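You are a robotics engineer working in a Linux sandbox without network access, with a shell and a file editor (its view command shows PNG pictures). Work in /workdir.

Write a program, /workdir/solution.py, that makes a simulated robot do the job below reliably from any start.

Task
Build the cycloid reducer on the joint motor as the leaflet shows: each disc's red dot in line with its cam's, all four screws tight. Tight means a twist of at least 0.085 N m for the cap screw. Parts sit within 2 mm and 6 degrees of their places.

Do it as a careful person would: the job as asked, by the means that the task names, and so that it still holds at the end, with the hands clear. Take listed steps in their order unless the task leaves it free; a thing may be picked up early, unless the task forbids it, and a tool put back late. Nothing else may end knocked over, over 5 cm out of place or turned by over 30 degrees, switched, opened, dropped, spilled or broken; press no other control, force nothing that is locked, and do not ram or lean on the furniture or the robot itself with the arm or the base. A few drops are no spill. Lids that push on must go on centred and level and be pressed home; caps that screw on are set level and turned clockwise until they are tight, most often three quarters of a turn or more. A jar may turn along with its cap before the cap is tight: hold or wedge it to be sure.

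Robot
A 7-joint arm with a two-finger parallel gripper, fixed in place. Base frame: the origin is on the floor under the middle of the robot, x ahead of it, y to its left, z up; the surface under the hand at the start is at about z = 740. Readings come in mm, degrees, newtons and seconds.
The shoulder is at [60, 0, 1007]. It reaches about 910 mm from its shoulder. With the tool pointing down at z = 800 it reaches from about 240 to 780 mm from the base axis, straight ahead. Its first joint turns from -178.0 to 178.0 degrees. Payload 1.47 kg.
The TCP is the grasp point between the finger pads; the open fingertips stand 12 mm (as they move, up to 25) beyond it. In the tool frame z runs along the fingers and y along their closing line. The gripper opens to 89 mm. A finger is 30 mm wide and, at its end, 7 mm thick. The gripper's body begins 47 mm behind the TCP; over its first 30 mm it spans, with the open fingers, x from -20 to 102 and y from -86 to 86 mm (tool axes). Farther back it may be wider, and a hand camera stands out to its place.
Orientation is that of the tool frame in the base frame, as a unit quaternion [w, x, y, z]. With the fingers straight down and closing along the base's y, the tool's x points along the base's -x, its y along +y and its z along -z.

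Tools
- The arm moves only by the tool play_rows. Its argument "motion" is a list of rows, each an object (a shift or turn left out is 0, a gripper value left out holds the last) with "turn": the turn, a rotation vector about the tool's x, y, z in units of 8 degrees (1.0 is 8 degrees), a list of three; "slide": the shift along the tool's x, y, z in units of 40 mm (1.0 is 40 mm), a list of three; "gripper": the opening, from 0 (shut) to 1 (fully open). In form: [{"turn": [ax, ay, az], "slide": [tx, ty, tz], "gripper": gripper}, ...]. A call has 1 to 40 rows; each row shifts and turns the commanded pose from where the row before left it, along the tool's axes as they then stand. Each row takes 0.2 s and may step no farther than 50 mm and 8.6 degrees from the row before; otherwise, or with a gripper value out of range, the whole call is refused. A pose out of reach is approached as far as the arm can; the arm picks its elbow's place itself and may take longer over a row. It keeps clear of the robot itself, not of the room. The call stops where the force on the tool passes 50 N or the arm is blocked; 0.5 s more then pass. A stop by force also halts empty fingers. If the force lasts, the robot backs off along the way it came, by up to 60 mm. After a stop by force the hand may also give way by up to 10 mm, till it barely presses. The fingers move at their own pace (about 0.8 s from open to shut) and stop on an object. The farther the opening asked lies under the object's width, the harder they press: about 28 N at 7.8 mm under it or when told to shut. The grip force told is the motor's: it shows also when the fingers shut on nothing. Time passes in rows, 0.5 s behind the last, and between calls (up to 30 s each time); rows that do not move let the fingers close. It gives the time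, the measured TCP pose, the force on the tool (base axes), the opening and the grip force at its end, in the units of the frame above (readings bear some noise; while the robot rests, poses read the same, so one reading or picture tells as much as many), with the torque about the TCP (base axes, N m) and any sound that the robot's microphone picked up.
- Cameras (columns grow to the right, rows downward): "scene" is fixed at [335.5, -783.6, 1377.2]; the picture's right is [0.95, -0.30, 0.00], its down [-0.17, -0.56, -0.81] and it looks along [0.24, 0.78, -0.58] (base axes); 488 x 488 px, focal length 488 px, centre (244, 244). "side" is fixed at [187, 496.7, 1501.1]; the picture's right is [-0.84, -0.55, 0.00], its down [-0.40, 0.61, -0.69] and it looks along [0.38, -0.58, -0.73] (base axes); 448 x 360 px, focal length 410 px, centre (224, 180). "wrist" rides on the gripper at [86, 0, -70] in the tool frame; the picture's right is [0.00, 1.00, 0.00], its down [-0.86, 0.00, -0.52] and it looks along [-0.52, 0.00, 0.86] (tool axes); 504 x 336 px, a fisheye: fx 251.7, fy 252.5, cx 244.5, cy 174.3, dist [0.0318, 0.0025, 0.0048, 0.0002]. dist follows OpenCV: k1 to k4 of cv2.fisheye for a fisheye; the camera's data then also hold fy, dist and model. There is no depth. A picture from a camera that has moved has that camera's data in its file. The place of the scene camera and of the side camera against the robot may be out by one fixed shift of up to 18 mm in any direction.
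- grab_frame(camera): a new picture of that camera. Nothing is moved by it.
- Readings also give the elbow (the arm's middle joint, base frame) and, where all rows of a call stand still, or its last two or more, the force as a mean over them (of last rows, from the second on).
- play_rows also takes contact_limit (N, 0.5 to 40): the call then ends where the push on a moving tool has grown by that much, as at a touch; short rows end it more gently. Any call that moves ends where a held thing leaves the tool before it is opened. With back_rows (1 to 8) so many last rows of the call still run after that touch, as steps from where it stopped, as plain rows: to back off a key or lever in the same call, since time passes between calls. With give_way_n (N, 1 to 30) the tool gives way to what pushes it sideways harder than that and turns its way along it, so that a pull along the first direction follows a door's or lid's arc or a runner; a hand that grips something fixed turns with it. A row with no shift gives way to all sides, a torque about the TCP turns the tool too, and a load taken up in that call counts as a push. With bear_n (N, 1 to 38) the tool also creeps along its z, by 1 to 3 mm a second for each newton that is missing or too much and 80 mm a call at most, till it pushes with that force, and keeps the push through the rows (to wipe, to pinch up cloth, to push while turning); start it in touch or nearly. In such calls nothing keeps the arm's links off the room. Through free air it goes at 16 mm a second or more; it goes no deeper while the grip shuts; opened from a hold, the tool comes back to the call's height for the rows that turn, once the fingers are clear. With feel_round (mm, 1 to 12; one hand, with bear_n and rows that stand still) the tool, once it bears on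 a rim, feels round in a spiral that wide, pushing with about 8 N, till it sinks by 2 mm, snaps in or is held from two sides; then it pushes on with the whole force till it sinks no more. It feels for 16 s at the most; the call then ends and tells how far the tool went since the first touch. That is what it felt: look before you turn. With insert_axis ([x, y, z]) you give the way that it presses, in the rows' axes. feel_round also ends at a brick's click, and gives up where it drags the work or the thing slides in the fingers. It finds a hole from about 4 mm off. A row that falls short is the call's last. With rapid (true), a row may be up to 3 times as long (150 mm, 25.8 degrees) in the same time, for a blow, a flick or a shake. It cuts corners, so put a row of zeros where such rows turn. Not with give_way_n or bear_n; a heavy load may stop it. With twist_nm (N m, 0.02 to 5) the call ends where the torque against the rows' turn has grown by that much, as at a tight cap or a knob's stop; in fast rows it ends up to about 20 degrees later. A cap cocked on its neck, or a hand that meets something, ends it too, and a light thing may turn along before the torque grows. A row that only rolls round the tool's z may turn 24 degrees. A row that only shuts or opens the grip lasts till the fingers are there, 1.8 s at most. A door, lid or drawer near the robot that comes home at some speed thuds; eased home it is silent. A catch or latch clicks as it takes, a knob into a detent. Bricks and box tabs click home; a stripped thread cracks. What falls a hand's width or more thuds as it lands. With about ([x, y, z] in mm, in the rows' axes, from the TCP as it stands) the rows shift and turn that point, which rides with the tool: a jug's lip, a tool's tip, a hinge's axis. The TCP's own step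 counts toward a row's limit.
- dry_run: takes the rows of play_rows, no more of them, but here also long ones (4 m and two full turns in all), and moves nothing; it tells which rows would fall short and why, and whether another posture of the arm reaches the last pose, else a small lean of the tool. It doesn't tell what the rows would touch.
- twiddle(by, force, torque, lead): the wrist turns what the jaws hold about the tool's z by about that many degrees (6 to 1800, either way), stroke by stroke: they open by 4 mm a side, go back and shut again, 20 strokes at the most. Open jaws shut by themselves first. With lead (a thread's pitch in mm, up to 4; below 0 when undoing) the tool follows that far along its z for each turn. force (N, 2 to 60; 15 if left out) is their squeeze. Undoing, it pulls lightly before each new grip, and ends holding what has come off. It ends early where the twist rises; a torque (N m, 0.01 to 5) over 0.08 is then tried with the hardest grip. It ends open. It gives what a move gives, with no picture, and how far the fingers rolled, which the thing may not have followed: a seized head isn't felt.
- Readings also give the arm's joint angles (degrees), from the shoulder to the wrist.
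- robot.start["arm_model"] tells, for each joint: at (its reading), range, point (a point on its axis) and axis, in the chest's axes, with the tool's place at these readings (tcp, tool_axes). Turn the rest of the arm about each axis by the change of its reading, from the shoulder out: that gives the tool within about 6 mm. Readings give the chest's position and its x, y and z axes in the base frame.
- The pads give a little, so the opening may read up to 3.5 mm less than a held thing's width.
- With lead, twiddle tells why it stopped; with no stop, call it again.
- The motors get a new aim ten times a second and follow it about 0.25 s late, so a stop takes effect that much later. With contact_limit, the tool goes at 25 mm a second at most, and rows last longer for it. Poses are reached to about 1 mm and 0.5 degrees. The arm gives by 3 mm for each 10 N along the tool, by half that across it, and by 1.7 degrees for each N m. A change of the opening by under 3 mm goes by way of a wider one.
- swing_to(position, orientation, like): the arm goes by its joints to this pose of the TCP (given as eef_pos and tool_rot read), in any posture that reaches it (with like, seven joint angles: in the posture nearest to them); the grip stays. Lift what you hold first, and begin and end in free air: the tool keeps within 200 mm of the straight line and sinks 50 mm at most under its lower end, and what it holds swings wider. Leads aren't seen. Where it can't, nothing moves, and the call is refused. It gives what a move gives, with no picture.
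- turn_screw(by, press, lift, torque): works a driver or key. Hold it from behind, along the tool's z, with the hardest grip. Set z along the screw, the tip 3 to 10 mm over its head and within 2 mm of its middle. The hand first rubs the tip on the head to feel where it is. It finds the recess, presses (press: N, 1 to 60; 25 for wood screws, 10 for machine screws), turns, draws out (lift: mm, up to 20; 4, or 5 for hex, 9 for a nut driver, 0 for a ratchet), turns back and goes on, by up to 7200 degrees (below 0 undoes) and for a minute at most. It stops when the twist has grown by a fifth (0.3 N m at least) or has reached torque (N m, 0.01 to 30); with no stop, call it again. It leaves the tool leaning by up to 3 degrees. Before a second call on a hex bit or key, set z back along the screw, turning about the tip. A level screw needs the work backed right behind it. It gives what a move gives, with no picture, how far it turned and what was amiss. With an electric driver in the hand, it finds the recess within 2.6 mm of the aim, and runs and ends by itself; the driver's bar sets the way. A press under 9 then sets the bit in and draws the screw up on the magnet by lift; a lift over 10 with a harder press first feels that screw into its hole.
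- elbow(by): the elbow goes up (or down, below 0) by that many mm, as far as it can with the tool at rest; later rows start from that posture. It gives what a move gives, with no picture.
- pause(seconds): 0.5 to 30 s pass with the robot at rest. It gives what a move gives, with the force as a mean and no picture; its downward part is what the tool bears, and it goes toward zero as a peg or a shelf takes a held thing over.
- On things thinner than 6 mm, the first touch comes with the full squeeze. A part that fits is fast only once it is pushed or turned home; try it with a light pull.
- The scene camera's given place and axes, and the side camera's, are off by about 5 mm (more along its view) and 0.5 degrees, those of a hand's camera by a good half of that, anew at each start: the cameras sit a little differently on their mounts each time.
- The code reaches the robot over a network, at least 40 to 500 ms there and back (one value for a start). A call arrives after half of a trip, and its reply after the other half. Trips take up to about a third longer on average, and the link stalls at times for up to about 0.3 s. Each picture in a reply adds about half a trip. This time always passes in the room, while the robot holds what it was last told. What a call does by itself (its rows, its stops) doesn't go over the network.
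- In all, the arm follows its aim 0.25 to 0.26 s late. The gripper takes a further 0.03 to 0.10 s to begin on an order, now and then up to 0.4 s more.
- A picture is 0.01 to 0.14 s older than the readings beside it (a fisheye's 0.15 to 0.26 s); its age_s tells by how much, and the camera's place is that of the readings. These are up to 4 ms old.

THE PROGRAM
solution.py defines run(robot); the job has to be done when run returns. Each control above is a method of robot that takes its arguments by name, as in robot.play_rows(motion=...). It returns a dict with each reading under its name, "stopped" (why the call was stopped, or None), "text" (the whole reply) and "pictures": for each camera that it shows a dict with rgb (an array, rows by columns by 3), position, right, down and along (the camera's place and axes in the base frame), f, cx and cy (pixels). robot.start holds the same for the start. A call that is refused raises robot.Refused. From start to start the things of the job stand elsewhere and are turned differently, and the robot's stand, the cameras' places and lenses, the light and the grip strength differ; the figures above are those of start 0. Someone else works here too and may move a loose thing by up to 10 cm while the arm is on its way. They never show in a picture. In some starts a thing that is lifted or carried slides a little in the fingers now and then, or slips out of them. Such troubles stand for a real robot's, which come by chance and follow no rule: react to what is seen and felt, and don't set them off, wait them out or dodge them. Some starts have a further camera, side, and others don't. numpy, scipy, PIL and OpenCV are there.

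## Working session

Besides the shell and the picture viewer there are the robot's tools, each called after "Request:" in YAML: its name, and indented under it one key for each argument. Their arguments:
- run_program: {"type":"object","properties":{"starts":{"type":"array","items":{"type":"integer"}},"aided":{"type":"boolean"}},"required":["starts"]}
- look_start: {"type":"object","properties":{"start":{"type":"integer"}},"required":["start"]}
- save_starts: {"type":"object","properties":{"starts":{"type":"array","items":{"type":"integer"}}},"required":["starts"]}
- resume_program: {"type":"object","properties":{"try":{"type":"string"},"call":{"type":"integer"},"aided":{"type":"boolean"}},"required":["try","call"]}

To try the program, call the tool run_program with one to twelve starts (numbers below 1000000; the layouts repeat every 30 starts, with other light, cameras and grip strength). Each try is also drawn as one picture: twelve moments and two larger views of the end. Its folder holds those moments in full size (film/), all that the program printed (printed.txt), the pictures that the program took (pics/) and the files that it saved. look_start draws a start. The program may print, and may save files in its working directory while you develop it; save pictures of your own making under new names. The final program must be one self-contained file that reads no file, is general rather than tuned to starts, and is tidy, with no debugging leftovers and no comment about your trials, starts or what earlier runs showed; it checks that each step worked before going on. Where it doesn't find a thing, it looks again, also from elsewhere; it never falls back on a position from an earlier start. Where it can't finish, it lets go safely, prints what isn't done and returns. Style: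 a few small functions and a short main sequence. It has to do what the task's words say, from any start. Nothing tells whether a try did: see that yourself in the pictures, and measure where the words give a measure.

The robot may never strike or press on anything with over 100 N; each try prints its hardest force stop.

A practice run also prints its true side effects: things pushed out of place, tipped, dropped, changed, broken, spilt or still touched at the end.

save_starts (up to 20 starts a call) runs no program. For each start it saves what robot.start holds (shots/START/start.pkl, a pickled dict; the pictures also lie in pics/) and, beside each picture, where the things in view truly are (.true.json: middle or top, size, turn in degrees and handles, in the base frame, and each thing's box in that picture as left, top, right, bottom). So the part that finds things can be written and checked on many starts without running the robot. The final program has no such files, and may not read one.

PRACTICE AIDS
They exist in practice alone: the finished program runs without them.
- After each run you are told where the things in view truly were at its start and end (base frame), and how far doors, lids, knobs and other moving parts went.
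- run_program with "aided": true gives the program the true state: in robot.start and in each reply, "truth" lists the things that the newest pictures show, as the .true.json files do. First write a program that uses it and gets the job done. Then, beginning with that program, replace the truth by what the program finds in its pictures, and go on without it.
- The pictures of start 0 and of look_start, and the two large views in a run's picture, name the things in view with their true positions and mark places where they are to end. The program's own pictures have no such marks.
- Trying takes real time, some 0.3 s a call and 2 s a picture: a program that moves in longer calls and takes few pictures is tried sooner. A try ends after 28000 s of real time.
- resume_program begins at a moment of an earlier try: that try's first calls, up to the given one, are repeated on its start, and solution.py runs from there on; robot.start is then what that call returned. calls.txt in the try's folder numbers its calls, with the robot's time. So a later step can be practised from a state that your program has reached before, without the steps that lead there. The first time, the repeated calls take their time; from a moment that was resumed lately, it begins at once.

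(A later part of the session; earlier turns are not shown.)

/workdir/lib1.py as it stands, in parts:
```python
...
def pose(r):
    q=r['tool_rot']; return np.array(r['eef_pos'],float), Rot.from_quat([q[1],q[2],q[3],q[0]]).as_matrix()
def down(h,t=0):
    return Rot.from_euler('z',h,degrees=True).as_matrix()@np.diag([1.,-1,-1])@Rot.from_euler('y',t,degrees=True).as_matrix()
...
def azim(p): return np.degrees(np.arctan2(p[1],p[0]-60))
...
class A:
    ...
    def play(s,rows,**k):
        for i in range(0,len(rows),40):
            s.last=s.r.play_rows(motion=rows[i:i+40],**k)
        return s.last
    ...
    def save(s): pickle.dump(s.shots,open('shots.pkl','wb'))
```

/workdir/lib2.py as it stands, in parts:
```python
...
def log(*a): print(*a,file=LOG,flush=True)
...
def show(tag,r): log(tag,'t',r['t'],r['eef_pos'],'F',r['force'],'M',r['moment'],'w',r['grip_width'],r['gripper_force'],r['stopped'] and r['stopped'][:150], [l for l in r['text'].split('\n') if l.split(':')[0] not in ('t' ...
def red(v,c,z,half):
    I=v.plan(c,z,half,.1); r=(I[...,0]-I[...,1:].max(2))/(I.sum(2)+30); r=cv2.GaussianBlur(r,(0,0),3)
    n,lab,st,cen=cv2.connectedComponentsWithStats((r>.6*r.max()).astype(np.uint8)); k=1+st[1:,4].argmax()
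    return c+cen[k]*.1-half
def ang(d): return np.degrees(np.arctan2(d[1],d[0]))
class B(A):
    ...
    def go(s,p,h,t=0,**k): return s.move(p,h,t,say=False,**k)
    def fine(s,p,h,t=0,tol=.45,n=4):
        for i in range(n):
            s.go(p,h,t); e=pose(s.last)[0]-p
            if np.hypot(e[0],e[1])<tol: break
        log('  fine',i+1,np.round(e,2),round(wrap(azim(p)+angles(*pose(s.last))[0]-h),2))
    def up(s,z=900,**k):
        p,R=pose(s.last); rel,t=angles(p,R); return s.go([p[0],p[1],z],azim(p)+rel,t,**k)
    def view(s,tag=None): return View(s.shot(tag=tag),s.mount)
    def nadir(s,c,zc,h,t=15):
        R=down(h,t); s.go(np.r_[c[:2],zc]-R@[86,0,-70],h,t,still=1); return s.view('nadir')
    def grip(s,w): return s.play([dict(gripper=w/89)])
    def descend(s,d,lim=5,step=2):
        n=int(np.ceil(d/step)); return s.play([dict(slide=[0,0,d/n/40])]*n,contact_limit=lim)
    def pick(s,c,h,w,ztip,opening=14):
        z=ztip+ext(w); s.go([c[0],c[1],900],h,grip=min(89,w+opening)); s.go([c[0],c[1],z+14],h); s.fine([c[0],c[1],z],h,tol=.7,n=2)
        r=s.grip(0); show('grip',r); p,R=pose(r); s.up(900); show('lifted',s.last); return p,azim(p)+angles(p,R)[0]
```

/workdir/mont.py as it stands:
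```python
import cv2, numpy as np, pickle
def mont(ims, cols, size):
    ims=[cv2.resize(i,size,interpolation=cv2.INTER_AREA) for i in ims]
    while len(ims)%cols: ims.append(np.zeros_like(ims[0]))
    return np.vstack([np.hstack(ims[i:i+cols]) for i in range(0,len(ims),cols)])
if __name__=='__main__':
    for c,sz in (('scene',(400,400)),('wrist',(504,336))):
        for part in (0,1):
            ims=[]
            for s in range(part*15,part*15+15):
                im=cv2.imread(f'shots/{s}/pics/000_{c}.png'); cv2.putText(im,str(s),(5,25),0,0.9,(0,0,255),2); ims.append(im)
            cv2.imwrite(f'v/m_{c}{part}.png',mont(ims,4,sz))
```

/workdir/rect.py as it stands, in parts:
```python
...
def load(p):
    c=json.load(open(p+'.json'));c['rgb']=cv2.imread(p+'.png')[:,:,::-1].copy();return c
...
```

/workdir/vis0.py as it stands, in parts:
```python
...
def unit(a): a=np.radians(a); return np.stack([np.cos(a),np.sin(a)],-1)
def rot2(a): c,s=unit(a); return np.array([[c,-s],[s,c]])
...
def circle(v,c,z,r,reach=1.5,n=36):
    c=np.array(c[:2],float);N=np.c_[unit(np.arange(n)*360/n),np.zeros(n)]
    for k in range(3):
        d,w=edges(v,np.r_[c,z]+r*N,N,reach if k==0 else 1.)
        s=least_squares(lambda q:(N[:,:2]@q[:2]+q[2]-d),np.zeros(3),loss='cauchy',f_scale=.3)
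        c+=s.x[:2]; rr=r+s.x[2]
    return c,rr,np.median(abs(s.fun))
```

```bash
cd /workdir; cat runs/007_start0/log.txt | cut -c1-330
```

```text
brass [ 738.43884693 -215.62501118] 9.773490361994682 0.18944026854374862 6.480681690290283 78.69951215624062
  fine 2 [-0.54  0.13 -0.68] 0.22
grip t 16.7 [737.8, -215.6, 766.4] F [-0.2, 0.6, 0.2] M [0.01, 0.0, 0.0] w 20.0 27.9 None ['mean force: [-0.09, -0.01, 0.14]']
lifted t 18.1 [736.4, -215.3, 899.9] F [0.9, 0.0, -0.2] M [-0.01, -0.03, 0.0] w 20.0 27.7 None []
hole [-0.10915433 -1.86066113] 26.399999999999977
  fine 2 [-0.03 -0.11  0.6 ] 0.17
try 0 (0, 0) bottom 819.7 t 27.0 [607.5, -71.5, 846.1] F [0.3, -1.9, 0.6] M [-0.05, -0.01, 0.0] w 20.0 27.7 None []
  up t 28.4 [607.0, -70.5, 860.7] F [0.3, -0.5, -0.1] M [0.0, 0.03, -0.01] w 20.0 28.0 None []
  fine 4 [-0.32 -0.24 -1.1 ] -0.25
try 3 (0, 0) bottom 820.5 t 33.4 [607.6, -71.8, 846.9] F [2.8, 0.2, 0.7] M [0.02, -0.1, -0.01] w 20.0 28.2 None []
  up t 34.6 [605.7, -72.3, 859.4] F [-0.5, -0.3, -0.1] M [0.02, -0.04, -0.02] w 20.0 27.8 None []
  fine 4 [-0.64 -0.08 -0.2 ] -0.31
try -3 (0, 0) bottom 820.1 t 39.6 [607.3, -71.7, 846.5] F [3.2, -1.5, 1.4] M [-0.03, -0.06, 0.02] w 20.0 27.8 None []
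  up t 40.8 [606.3, -71.9, 861.4] F [-0.5, 0.2, -0.8] M [0.0, 0.01, -0.02] w 20.0 28.0 None []
  fine 4 [ 1.39 -0.58 -0.7 ] 0.07
try 6 (0, 0) bottom 819.2 t 46.1 [608.2, -71.8, 845.6] F [-2.1, 1.3, -0.4] M [0.04, 0.02, -0.05] w 20.0 27.0 None []
  up t 47.4 [608.6, -71.5, 861.0] F [-0.1, -1.0, -0.6] M [0.0, -0.01, -0.02] w 20.0 28.1 None []
  fine 1 [ 0.16 -0.06  0.6 ] 0.12
try -6 (0, 0) bottom 820.2 t 50.4 [607.7, -72.5, 846.6] F [1.2, 1.8, 0.7] M [0.03, 0.0, -0.03] w 20.0 28.1 None []
  up t 51.5 [608.0, -71.6, 860.7] F [0.2, 0.3, 0.7] M [-0.02, 0.0, 0.0] w 20.0 27.7 None []
  fine 4 [-0.53  0.16 -0.1 ] 0.16
try 10 (0, 0) bottom 819.5 t 57.0 [608.0, -71.9, 845.9] F [0.7, 0.8, 0.7] M [0.02, -0.04, -0.05] w 20.0 27.9 None []
  up t 58.4 [607.3, -72.4, 859.1] F [-0.6, 1.1, -0.5] M [-0.03, -0.01, -0.03] w 20.0 27.7 None []
  fine 2 [-0.13 -0.11 -0.3 ] 0.17
try 0 (1, 0) bottom 829.6 t 61.7 [608.4, -71.4, 856.0] F [-0.2, 0.3, -0.3] M [0.03, 0.01, 0.02] w 20.0 27.7 stopped in row 5: the force on the tool changed by as much as was asked; the commanded pose now lies on the row's line, as far along as the tool got []
  feel bottom 801.9 t 65.5 [608.0, -71.5, 828.3] F [0.1, 0.3, 1.1] M [0.05, -0.01, 0.03] w 20.0 28.1 stopped in row 3: it sank and bears again, or is held from two sides; the commanded pose is now the measured one ['mean force: [-1.76, 0.13, 4.06]', 'the tool went since the first touch: [-0.5, 0.1, -27.6]']
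  up t 67.5 [608.0, -72.0, 860.7] F [-1.0, -0.8, 0.0] M [0.01, 0.01, 0.04] w 20.0 27.4 None []
  fine 1 [ 0.07 -0.11  0.  ] 0.17
try 0 (0, 1.5) bottom 819.1 t 70.2 [607.8, -71.4, 845.5] F [1.2, -1.8, -0.1] M [-0.05, -0.02, -0.01] w 20.0 27.6 None []
  up t 71.6 [609.1, -69.7, 861.5] F [-0.1, -0.1, 0.3] M [-0.01, -0.06, 0.02] w 20.0 28.0 None []
  fine 2 [-0.13 -0.11 -0.1 ] 0.06
try 0 (-2.5, 0) bottom 822.1 t 75.1 [607.4, -71.5, 848.5] F [4.0, -0.8, 1.5] M [-0.03, -0.11, 0.01] w 20.0 27.7 None []
  up t 76.2 [603.0, -71.5, 858.4] F [-0.3, 0.5, -0.6] M [-0.03, 0.02, 0.01] w 20.0 28.2 None []
  fine 4 [-0.83 -0.31 -0.1 ] 0.09
  feel bottom 800.9 t 88.4 [608.5, -71.3, 827.3] F [-0.9, 0.4, 0.7] M [0.0, 0.03, 0.04] w 20.0 27.6 stopped in row 3: it sank and bears again, or is held from two sides; the commanded pose is now the measured one ['mean force: [0.5, 1.07, 6.06]', 'the tool went since the first touch: [0.6, 0.3, -0.5]']
open t 89.4 [609.6, -71.8, 827.4] F [-0.1, 0.9, 0.3] M [0.0, 0.0, 0.01] w 30.3 0.1 None ['mean force: [-0.05, 0.21, 0.09]']
disc [681.11244803  86.48235286] 9.985077070405307 0.07964366211148802 21.82128127222576 107.31986435095948
  fine 2 [-0.71  1.02  0.13] -0.2
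grip t 106.7 [680.7, 87.3, 763.3] F [1.1, 0.0, 0.1] M [-0.04, 0.02, -0.02] w 59.0 27.0 None ['mean force: [-0.14, 0.06, 0.13]']
lifted t 108.2 [681.5, 87.4, 900.3] F [-0.1, -0.2, -0.4] M [-0.01, 0.05, -0.02] w 59.0 27.7 None []
held disc [-0.17309129  1.27888358] [-0.61517678 -0.6783935 ] 10.773804430335849 107.02899647999804 107.31986435095948
h1 -128.34980543443515
  fine 4 [-0.94  0.66 -0.1 ] -0.42
try (0, 0) bottom 801.9 t 119.6 [605.0, -71.9, 825.2] F [1.3, 1.7, 2.3] M [0.14, 0.0, 0.04] w 59.0 27.8 None []
  up t 120.9 [604.2, -73.6, 837.0] F [-0.1, 0.3, -2.0] M [-0.01, -0.03, -0.01] w 59.0 27.4 None []
  fine 4 [ 0.26 -0.64 -0.9 ] -0.25
try (1, 0) bottom 811.4 t 125.2 [606.7, -72.0, 834.7] F [-1.6, 0.0, -0.2] M [0.01, 0.06, -0.01] w 59.0 27.5 stopped in row 3: the force on the tool changed by as much as was asked; the commanded pose now lies on the row's line, as far along as the tool got []
  feel bottom 801.3 t 128.0 [606.1, -71.3, 824.6] F [0.2, -0.5, 0.2] M [-0.08, 0.03, -0.02] w 59.0 27.5 stopped in row 3: it sank and bears again, or is held from two sides; the commanded pose is now the measured one ['mean force: [-1.63, -0.21, 4.37]', 'the tool went since the first touch: [-0.7, 0.4, -9.9]']
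  up t 129.2 [606.2, -71.6, 839.1] F [-0.5, -0.5, -2.2] M [0.01, 0.01, 0.02] w 59.0 28.0 None []
  fine 3 [ 0.06  0.06 -0.4 ] 0.14
try (0, 1.5) bottom 811.8 t 132.8 [606.5, -70.4, 835.1] F [-1.6, -0.1, 0.4] M [0.0, 0.01, -0.01] w 59.0 27.7 stopped in row 4: the force on the tool changed by as much as was asked; the commanded pose now lies on the row's line, as far along as the tool got []
  feel bottom 801.4 t 136.4 [606.4, -71.5, 824.7] F [-0.1, -0.8, 0.4] M [-0.01, -0.07, 0.02] w 59.0 27.9 stopped in row 3: it sank and bears again, or is held from two sides; the commanded pose is now the measured one ['mean force: [-1.38, 0.37, 4.45]', 'the tool went since the first touch: [0.3, -1.1, -10.5]']
  up t 137.5 [606.7, -71.6, 838.3] F [0.2, 0.6, -1.7] M [-0.02, 0.01, 0.01] w 59.0 27.5 None []
  fine 3 [-0.14 -0.04  0.7 ] 0.15
try (-2.5, 0) bottom 812.0 t 141.2 [603.3, -71.4, 835.3] F [1.0, 0.9, -0.3] M [-0.04, -0.02, 0.0] w 59.0 27.9 stopped in row 4: the force on the tool changed by as much as was asked; the commanded pose now lies on the row's line, as far along as the tool got []
  feel bottom 801.0 t 146.7 [605.0, -72.2, 824.3] F [0.3, -0.7, 0.4] M [-0.08, -0.08, -0.01] w 59.0 27.3 stopped in row 3: it sank and bears again, or is held from two sides; the commanded pose is now the measured one ['mean force: [0.14, 0.59, 5.31]', 'the tool went since the first touch: [2.1, -0.5, -10.9]']
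  up t 147.9 [605.6, -72.7, 838.1] F [0.1, 0.6, -1.6] M [0.02, 0.0, 0.0] w 59.0 26.9 None []
  fine 1 [-0.34  0.16 -0.5 ] 0.29
try (0, 0) bottom 801.2 t 150.6 [606.4, -71.1, 824.5] F [-0.2, -1.0, 3.0] M [-0.06, -0.14, 0.04] w 59.0 27.7 None []
  up t 151.8 [606.3, -71.3, 834.9] F [-0.2, -3.1, -1.6] M [-0.06, -0.04, 0.01] w 59.0 27.9 None []
  fine 4 [ 0.16 -0.84  0.4 ] -0.13
  feel bottom 800.1 t 172.6 [606.3, -72.4, 823.4] F [-1.6, 4.4, 5.4] M [0.22, 0.08, -0.07] w 59.0 28.1 None ['mean force: [0.96, 0.67, 5.92]', 'the tool went since the first touch: [0.1, 0.1, -1.0]']
open t 174.9 [606.0, -72.5, 823.4] F [-0.5, -0.1, -0.2] M [-0.01, 0.0, -0.01] w 72.4 0.0 None ['mean force: [0.16, 0.0, -0.01]']
```

```bash
cd /workdir; cat lib1.py vis0.py lib2.py > solution.py; cat >> solution.py <<'E'
M=np.array([606.75,-70.02])
def seat(a,xy,h,dz,z0,z1,tag):
    a.go([*xy,910],h); a.go(np.r_[xy,z0+8+dz],h,still=1); a.view('over '+tag)
    a.fine(np.r_[xy,z0+dz],h,tol=.6,n=3)
    r=a.descend(z0-z1,6); show(f'{tag} bottom {r["eef_pos"][2]-dz:.1f}',r)
    if r['stopped'] and r["eef_pos"][2]-dz>z1+4:
        r=a.play([{}]*3,bear_n=12,feel_round=3); show(f'  feel bottom {r["eef_pos"][2]-dz:.1f}',r)
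    else:
        r=a.play([{}]*5,bear_n=12); show(f'  press bottom {r["eef_pos"][2]-dz:.1f}',r)
def run(robot):
    a=B(robot); a.mount=np.array([.02,.29,.04,-.5,2.33,-2.05])
    a.last=robot.pause(seconds=.5)
    v=a.nadir([743,-131],900,-20)
    c,r,e=circle(v,[743,-131],749.3,9.7,1.5); d=red(v,c,750,10); yaw=ang(d-c); log('black',c,r,e,np.linalg.norm(d-c),yaw)
    a.up(900)
    p,h=a.pick(c,-20,20,742)
    hole=(c-2*unit(yaw)-p[:2])@rot2(h); hole[1]=(-2*unit(yaw-h))[1]; dz=p[2]-740
    h1=h+(90-yaw); seat(a,M-rot2(h1)@hole,h1,dz,834,810,'black'); a.grip(30); a.up(900)
    a.nadir(M,950,0); a.up(900)
    v=a.nadir([438,200],910,20)
    c,r,e=circle(v,[438,200],749.5,10.3,1.5); d=red(v,c,750,30); yaw=ang(d-c); log('disc',c,r,e,np.linalg.norm(d-c),yaw)
    a.up(900)
    p,h=a.pick(c,yaw-90+3*360/14,59.5,742)
    v=a.view('held')
    dz=p[2]-740; P,R=pose(a.last); c2,r,e=circle(v,P[:2],P[2]-dz+9.5,10.3,2.5); d=red(v,c2,P[2]-dz+10,30); log('held disc',(c2-P[:2])@rot2(h),(c-p[:2])@rot2(h),r,ang(d-c2),yaw)
    hole=(c2-P[:2])@rot2(h); h1=h+(90-yaw)
    seat(a,M+[0,2]-rot2(h1)@hole,h1,dz,825,810,'disc2'); a.grip(72); a.up(900)
    a.nadir(M,950,0); a.up(900)
    rollers=[(724,-2,0),(425,-71,0),(487,-92,-20),(737,-82,0),(484,-15,-80),(454,-20,-60),(766,80,-50),(795,105,None)]
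    for k,(x,y,h) in zip((6,2,0,4,1,3,5,7),rollers):
        t=0
        if h is None: h=0;t=15
        v=a.nadir([x,y],930,azim([x,y]),20); c,r,e=circle(v,[x,y],783.5,5.5,1.5); log('roller',c,r,e); a.up(900)
        if t:
            z=775+25; a.go([*c,900],0,t,grip=26); p=np.r_[c,779]-20*down(0,t)[:,2]; a.go(p+[0,0,20],0,t); a.fine(p,0,t); p=pose(a.grip(0))[0]; a.up(900)
            off=c-p[:2]; a.go([700,200,900],0,t);a.go([700,200,p[2]+8],0,t); show('down',a.descend(12,3)); c=pose(a.last)[0][:2]+off; a.grip(26); a.up(900)
            v=a.nadir(c,930,0,20); c,r,e=circle(v,c,783.5,5.5,2.5); log('roller',c,r,e); a.up(900)
        p,h=a.pick(c,h,12,775); dz=p[2]-740; hole=np.array([((c-p[:2])@rot2(h))[0],0])
        h1=(45*k+90+90)%180-90
        seat(a,M+35*unit(45*k)-rot2(h1)@hole,h1,dz,826,786,f'roller{k}'); a.grip(18); a.up(900)
    a.nadir(M,960,0); a.up(900)
    v=a.nadir([524,-180],930,0); c,r,e=circle(v,[524,-180],794.3,11,1.5); log('flange',c,r,e); a.up(900)
    for h in (-60,-30):
        a.go([*(c+10*unit(h)),840],h,still=1); a.view('pins')
    p,h=a.pick(c,-30,24,780); dz=p[2]-740; hole=np.array([((c-p[:2])@rot2(h))[0],0]); a.view('held')
    h1=h-4
    seat(a,M-rot2(h1)@hole,h1,dz,826,800,'flange'); a.grip(36); a.up(910)
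    a.nadir(M,990,0); a.up(910)
    v=a.nadir([673,-148],930,-45); c,r,e=circle(v,[673,-148],750,18.3,1.5); log('bearing',c,r,e); a.up(910)
    p,h=a.pick(c,45,40,742,8); dz=p[2]-740; hole=np.array([((c-p[:2])@rot2(h))[0],0])
    seat(a,M-rot2(h)@hole,h,dz,862,828,'bearing'); a.grip(50); a.up(910)
    a.nadir(M,990,0); a.up(910)
    a.save()
E
```

```text
(no output)
```

Request:
resume_program:
  try: "runs/007_start0"
  call: 116

```text
start 0: the program ran to its end; ended at 578 s after 254 calls; force stops 3, the hardest at 50 N; side effects: none; picture: runs/008_start0/film.png
truly, at the start (base frame, mm): brass cam middle [739.0, -217.0, 745.0], turned 78.0 degrees; cycloid disc middle [438.0, 200.0, 745.0], turned 35.0 degrees; black cam middle [743.0, -131.0, 745.0], turned 166.0 degrees; cycloid disc middle [681.0, 86.0, 745.0], turned 107.0 degrees; steel roller middle [795.0, 105.0, 762.0], turned 17.0 degrees; steel roller middle [724.0, -2.0, 762.0], turned 153.0 degrees; steel roller middle [425.0, -71.0, 762.0], turned -124.0 degrees; steel roller middle [487.0, -92.0, 762.0], turned 12.0 degrees; steel roller middle [484.0, -15.0, 762.0], turned 51.0 degrees; steel roller middle [454.0, -20.0, 762.0], turned 82.0 degrees; steel roller middle [737.0, -82.0, 762.0], turned -130.0 degrees; steel roller middle [766.0, 80.0, 762.0], turned -178.0 degrees; output flange middle [524.0, -180.0, 767.0], turned -176.0 degrees; ball bearing middle [673.0, -148.0, 745.0], turned -3.0 degrees; reducer cover middle [729.0, -311.0, 767.0], turned -161.0 degrees; cap screw middle [544.0, -367.0, 772.0], turned -90.0 degrees
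truly, at the end (base frame, mm): brass cam middle [607.0, -72.0, 807.0], turned -83.0 degrees; cycloid disc middle [607.0, -69.0, 818.0], turned 96.0 degrees; black cam middle [607.0, -68.0, 818.0], turned -90.0 degrees; cycloid disc middle [607.0, -71.0, 807.0], turned -89.0 degrees; steel roller middle [632.0, -95.0, 814.0], turned 29.0 degrees; steel roller middle [611.0, -108.0, 818.0], turned 147.0 degrees; steel roller middle [607.0, -35.0, 814.0], turned -124.0 degrees; steel roller middle [642.0, -70.0, 814.0], turned -55.0 degrees; steel roller middle [632.0, -45.0, 814.0], turned 80.0 degrees; steel roller middle [581.0, -45.0, 814.0], turned -169.0 degrees; steel roller middle [571.0, -70.0, 814.0], turned 145.0 degrees; steel roller middle [582.0, -95.0, 814.0], turned -168.0 degrees; output flange middle [607.0, -70.0, 831.0], turned -176.0 degrees; ball bearing middle [681.0, -161.0, 745.0], turned -7.0 degrees; reducer cover middle [729.0, -311.0, 767.0], turned -161.0 degrees; cap screw middle [544.0, -367.0, 772.0], turned -90.0 degrees
```

```bash
cd /workdir; ls -d runs/008*; cat runs/008*/log.txt | sed 's/stopped in row//; s/the force on the tool changed.*got/CONTACT/; s/it sank and bears again.*one/SANK/; s/mean force/mf/; s/the tool went since the first touch/went/' | grep -v '^lifted' | cut -c1-200
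```

```text
runs/008_start0
black [ 742.05486468 -130.71470776] 9.481863878614218 0.09168313790498986 6.368711766497434 -9.440934820296722
  fine 1 [ 0.05 -0.09 -0.98] -0.28
grip t 190.2 [741.8, -130.9, 765.5] F [0.0, 0.1, -0.4] M [0.01, -0.01, 0.03] w 20.0 27.7 None ['mf: [0.04, 0.02, 0.21]', 'stops so far: 1, the hardest at 50 N']
  fine 2 [-0.02  0.49 -1.3 ] 0.24
black bottom 831.5 t 199.0 [606.6, -68.6, 857.0] F [-0.4, -2.2, 1.1] M [-0.07, 0.01, 0.0] w 20.0 27.7  5: CONTACT ['stops so far: 1, the hardest at 50 N']
  feel bottom 825.7 t 201.5 [607.2, -68.9, 851.2] F [-0.4, -1.9, 0.7] M [0.03, 0.04, 0.02] w 20.0 28.0  3: SANK ['mf: [-1.36, -2.09, 6.33]', 'went: [0.0, -0.3, -5.3]', 'stops so far: 1, the hardest at
disc [439.15423544 200.56593757] 9.957898860310456 0.06131678595333975 21.970805788111225 35.16632256749908
  fine 2 [-0.45  1.43  0.33] 0.09
grip t 216.6 [439.2, 201.9, 763.7] F [0.0, -1.3, 0.7] M [0.03, 0.03, 0.01] w 59.2 28.2 None ['mf: [-0.21, -0.25, 0.54]', 'stops so far: 1, the hardest at 50 N']
held disc [-1.51780314 -0.66682448] [-0.55487338 -1.21405622] 10.783513304240728 35.75743444953965 35.16632256749908
  fine 1 [0.27 0.09 0.7 ] -0.11
disc2 bottom 812.3 t 224.5 [606.4, -67.4, 836.0] F [-0.2, -0.7, 1.7] M [-0.07, -0.01, 0.0] w 59.2 27.8 None ['stops so far: 1, the hardest at 50 N']
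  press bottom 812.3 t 226.1 [606.6, -67.4, 836.0] F [-4.3, -0.1, 10.5] M [0.01, 0.14, -0.02] w 59.2 28.0 None ['mf: [-3.45, -0.02, 9.69]', 'stops so far: 1, the hardest at 50 N']
roller [723.51282383  -1.65249574] 5.893105594853095 0.08810184866546597
  fine 2 [ 0.59 -0.15 -0.74] 0.24
grip t 240.3 [724.1, -1.6, 799.1] F [0.0, 0.1, 0.5] M [0.03, -0.02, 0.03] w 12.0 28.2 None ['mf: [-0.07, 0.13, 0.08]', 'stops so far: 1, the hardest at 50 N']
  fine 3 [0.56 0.42 0.5 ] 0.29
roller6 bottom 812.4 t 249.2 [609.9, -105.4, 871.5] F [1.1, 0.8, 0.0] M [0.01, -0.03, 0.01] w 12.0 28.0  10: CONTACT ['stops so far: 1, the hardest at 50 N']
  feel bottom 800.1 t 255.1 [609.7, -107.4, 859.2] F [-0.4, 0.0, 1.3] M [0.03, 0.0, -0.01] w 12.0 28.2  3: SANK ['mf: [-0.11, 0.1, 6.61]', 'went: [-0.4, -1.9, -12.0]', 'stops so far: 1, the hardest at
roller [425.33242811 -70.81137348] 5.754667016012522 0.14533298398747713
  fine 2 [-0.03  0.31  1.16] 0.3
grip t 264.8 [425.4, -70.5, 801.2] F [0.4, 0.7, 0.1] M [0.02, 0.01, 0.03] w 11.7 27.2 None ['mf: [0.17, 0.28, 0.21]', 'stops so far: 1, the hardest at 50 N']
  fine 3 [ 0.38 -1.58 -0.4 ] 0.28
roller2 bottom 822.8 t 272.7 [606.4, -36.7, 884.0] F [0.6, -0.6, 0.7] M [0.0, -0.02, -0.01] w 11.7 27.7  5: CONTACT ['stops so far: 1, the hardest at 50 N']
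  feel bottom 790.9 t 280.2 [608.9, -33.5, 852.1] F [0.5, -0.3, 1.2] M [-0.02, 0.01, -0.02] w 11.7 27.5  3: SANK ['mf: [-0.09, -0.13, 5.82]', 'went: [1.7, 3.0, -31.8]', 'stops so far: 1, the hardest a
roller [487.27029034 -91.90968997] 5.670633885701007 0.20778724748300723
  fine 1 [0.33 0.41 0.76] -0.21
grip t 289.5 [487.5, -91.3, 800.7] F [0.5, -1.0, -0.1] M [-0.03, -0.02, -0.01] w 12.0 27.7 None ['mf: [0.14, -0.18, 0.01]', 'stops so far: 1, the hardest at 50 N']
  fine 1 [ 0.35 -0.48  1.  ] -0.12
roller0 bottom 792.2 t 299.6 [643.0, -70.4, 852.9] F [-0.6, 0.2, 0.7] M [0.01, -0.02, -0.02] w 12.0 28.1  20: CONTACT ['stops so far: 1, the hardest at 50 N']
  feel bottom 788.4 t 316.8 [640.6, -69.3, 849.1] F [2.2, -0.4, 7.0] M [0.04, -0.08, 0.01] w 11.4 28.7 None ['mf: [-1.45, -0.3, 7.42]', 'went: [-2.6, 1.3, -3.7]', 'stops so far: 1, the hardest at 50 N
roller [736.96269139 -82.20977606] 5.78722810516646 0.10477721939813733
  fine 2 [-0.66 -0.49 -0.54] 0.16
grip t 328.7 [737.1, -82.4, 799.3] F [0.7, 0.1, 0.3] M [0.01, 0.01, 0.02] w 12.1 27.5 None ['mf: [0.17, 0.0, 0.15]', 'stops so far: 1, the hardest at 50 N']
  fine 3 [ 0.15 -0.64  0.1 ] -0.34
roller4 bottom 811.0 t 339.1 [571.7, -70.6, 870.3] F [-1.4, -0.3, 0.8] M [0.02, 0.05, 0.0] w 12.1 28.0  11: CONTACT ['stops so far: 1, the hardest at 50 N']
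  feel bottom 791.8 t 344.0 [571.5, -72.1, 851.1] F [-1.6, 0.2, 0.4] M [-0.01, 0.03, 0.01] w 12.1 28.0  3: SANK ['mf: [-2.82, 0.41, 5.56]', 'went: [-0.5, -0.9, -7.9]', 'stops so far: 1, the hardest at
roller [484.32243881 -14.98496514] 5.932913655384158 0.03865370415479691
  fine 2 [ 0.38 -0.12  0.16] 0.15
grip t 356.7 [484.7, -15.7, 799.9] F [0.0, -1.6, 2.9] M [-0.05, 0.02, 0.01] w 12.0 28.3 None ['mf: [-0.34, -0.63, 1.31]', 'stops so far: 1, the hardest at 50 N']
  fine 3 [-0.84  0.12  0.2 ] -0.03
roller1 bottom 792.4 t 367.8 [631.7, -47.0, 852.3] F [1.9, 1.5, 0.0] M [0.12, -0.1, 0.01] w 12.0 28.5  20: CONTACT ['stops so far: 1, the hardest at 50 N']
  feel bottom 788.8 t 385.0 [635.6, -46.0, 848.7] F [-6.0, -3.2, 11.2] M [-0.13, 0.32, 0.0] w 12.0 28.2 None ['mf: [-0.43, 0.12, 7.54]', 'went: [3.6, 1.0, -3.3]', 'stops so far: 1, the hardest at 50 N
roller [454.55915043 -19.79546965] 5.872283556520005 0.09226111615066102
  fine 2 [-0.26  0.3   0.76] -0.14
grip t 397.8 [454.3, -19.5, 800.7] F [0.6, 0.7, -0.3] M [-0.02, 0.02, 0.02] w 12.1 27.5 None ['mf: [-0.1, 0.1, 0.04]', 'stops so far: 1, the hardest at 50 N']
  fine 3 [ 0.27 -0.36 -0.3 ] 0.06
roller3 bottom 822.7 t 408.2 [582.6, -46.3, 883.4] F [-0.3, -0.8, 0.1] M [0.01, 0.06, -0.03] w 12.1 27.9  5: CONTACT ['stops so far: 1, the hardest at 50 N']
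  feel bottom 789.4 t 420.6 [581.0, -45.2, 850.1] F [0.2, -0.2, 0.7] M [0.01, 0.03, -0.01] w 11.6 28.2  3: SANK ['mf: [-0.29, -0.11, 6.51]', 'went: [-1.2, 1.3, -33.1]', 'stops so far: 1, the hardest a
roller [765.78670429  79.80115079] 5.944849609216926 0.04908900857397602
  fine 1 [-0.09  0.4   1.56] 0.06
grip t 431.5 [765.6, 80.1, 801.3] F [0.0, -0.9, 0.3] M [-0.01, 0.01, 0.03] w 12.1 27.9 None ['mf: [0.13, -0.32, 0.1]', 'stops so far: 1, the hardest at 50 N']
  fine 1 [0.05 0.52 0.2 ] -0.34
roller5 bottom 812.0 t 438.9 [581.7, -94.9, 873.3] F [-0.9, -0.7, 0.7] M [-0.01, 0.04, 0.0] w 12.1 27.6  9: CONTACT ['stops so far: 1, the hardest at 50 N']
  feel bottom 788.8 t 456.1 [581.8, -96.2, 850.1] F [0.5, -0.4, -0.1] M [0.03, -0.02, 0.0] w 11.9 28.5  3: SANK ['mf: [-0.45, -0.96, 6.93]', 'went: [-0.2, 0.1, -11.8]', 'stops so far: 1, the hardest a
roller [794.60486386 104.07617837] 5.932779978747212 0.02775132548391626
  fine 3 [ 0.07  0.22 -1.02] -0.0
down t 476.6 [701.3, 201.1, 797.3] F [0.2, -1.3, 0.3] M [0.04, 0.01, 0.0] w 12.2 27.9  6: CONTACT ['stops so far: 1, the hardest at 50 N']
roller [705.95313285 201.83981817] 5.903116626101086 0.009481075012880702
  fine 2 [ 0.05 -0.04 -1.64] 0.0
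grip t 486.9 [706.0, 201.8, 798.3] F [0.8, -0.7, -0.3] M [0.0, 0.0, -0.01] w 11.7 28.2 None ['mf: [0.38, 0.01, 0.06]', 'stops so far: 1, the hardest at 50 N']
  fine 3 [ 0.97 -0.06  0.5 ] -0.34
roller7 bottom 792.0 t 500.3 [632.7, -94.8, 850.3] F [-0.2, -0.8, 1.2] M [-0.01, 0.07, 0.01] w 11.7 27.4  20: CONTACT ['stops so far: 1, the hardest at 50 N']
  feel bottom 789.8 t 517.4 [630.6, -97.2, 848.1] F [3.5, 3.6, 6.2] M [0.13, 0.06, 0.01] w 11.7 28.1 None ['mf: [-1.49, 1.39, 7.4]', 'went: [-2.4, -2.3, -2.3]', 'stops so far: 1, the hardest at 50 N']
flange [ 523.84528047 -180.24592894] 11.446091401649047 0.16955053413798624
  fine 2 [0.95 0.45 0.01] -0.11
grip t 534.5 [524.6, -179.8, 804.9] F [0.5, -1.1, 1.0] M [-0.01, 0.0, 0.02] w 23.7 27.5 None ['mf: [0.0, -0.01, 0.08]', 'stops so far: 1, the hardest at 50 N']
  fine 3 [ 0.39  0.26 -0.3 ] 0.02
flange bottom 810.6 t 543.3 [608.0, -70.0, 875.5] F [0.2, -0.1, 0.0] M [-0.01, -0.01, 0.0] w 23.7 28.0  11: CONTACT ['stops so far: 1, the hardest at 50 N']
  feel bottom 803.9 t 547.8 [607.1, -69.8, 868.8] F [-1.0, -0.1, -0.3] M [0.01, 0.03, -0.02] w 23.7 27.3  3: SANK ['mf: [-2.17, -0.8, 6.44]', 'went: [-1.0, 0.1, -6.6]', 'stops so far: 1, the hardest a
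bearing [ 673.62857853 -147.14975868] 17.94258758784134 0.056526861496353054
  fine 2 [ 2.97 -3.55 11.08] 0.43
grip t 560.6 [676.3, -145.4, 774.4] F [-1.2, 0.4, 6.0] M [-0.08, -0.04, 0.05] w 0.1 0.2  1: the force on the tool passed its limit at 50 N (the readings are from after the stop); the commanded pose is
  fine 2 [-0.53  0.09 -1.4 ] -0.16
bearing bottom 826.1 t 569.9 [609.4, -65.0, 860.5] F [0.5, 0.4, -0.2] M [0.02, 0.01, 0.0] w 35.7 0.1 None ['stops so far: 3, the hardest at 50 N']
  press bottom 824.9 t 571.9 [611.1, -65.5, 859.3] F [-3.0, 0.8, 12.8] M [0.03, 0.22, 0.0] w 35.7 1.2 None ['mf: [-2.96, 0.07, 10.45]', 'stops so far: 3, the hardest at 50 N']
```

```bash
cd /workdir; sed -n '114,130p' runs/008_start0/calls.txt | cut -c1-150; python3 - <<'E'
from mont import mont
import pickle,cv2
S=pickle.load(open('runs/008_start0/shots.pkl','rb'))
print([(i,c['tag']) for i,c in enumerate(S)])
ims=[]
for i,c in enumerate(S):
    if c['tag']=='nadir' and i not in (0,2,6,24,29,31): continue
    if c['tag'].startswith('over roller') and c['tag'][-1] not in '67': continue
    im=c['rgb'][:,:,::-1].copy(); cv2.putText(im,f"{i} {c['tag']}",(5,20),0,.6,(0,0,255),2); ims.append(im)
cv2.imwrite('v/a.png',mont(ims[:16],4,(504,336)))
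E
```

```text
114 175.8 s play_rows
115 180.2 s play_rows
116 180.2 s grab_frame
117 181.3 s pause
118 182.8 s play_rows
119 182.9 s grab_frame
120 184.1 s play_rows
121 185.3 s play_rows
122 187.2 s play_rows
123 188.8 s play_rows
124 190.2 s play_rows
125 191.5 s play_rows
126 194.6 s play_rows
127 195.8 s play_rows
128 195.8 s grab_frame
129 196.6 s play_rows
130 197.4 s play_rows
[(0, 'nadir'), (1, 'over black'), (2, 'nadir'), (3, 'nadir'), (4, 'held'), (5, 'over disc2'), (6, 'nadir'), (7, 'nadir'), (8, 'over roller6'), (9, 'nadir'), (10, 'over roller2'), (11, 'nadir'), (12, 'over roller0'), (13, 'nadir'), (14, 'over roller4'), (15, 'nadir'), (16, 'over roller1'), (17, 'nadir'), (18, 'over roller3'), (19, 'nadir'), (20, 'over roller5'), (21, 'nadir'), (22, 'nadir'), (23, 'over roller7'), (24, 'nadir'), (25, 'nadir'), (26, 'pins'), (27, 'pins'), (28, 'held'), (29, 'over flange'), (30, 'nadir'), (31, 'nadir'), (32, 'over bearing'), (33, 'nadir')]
```

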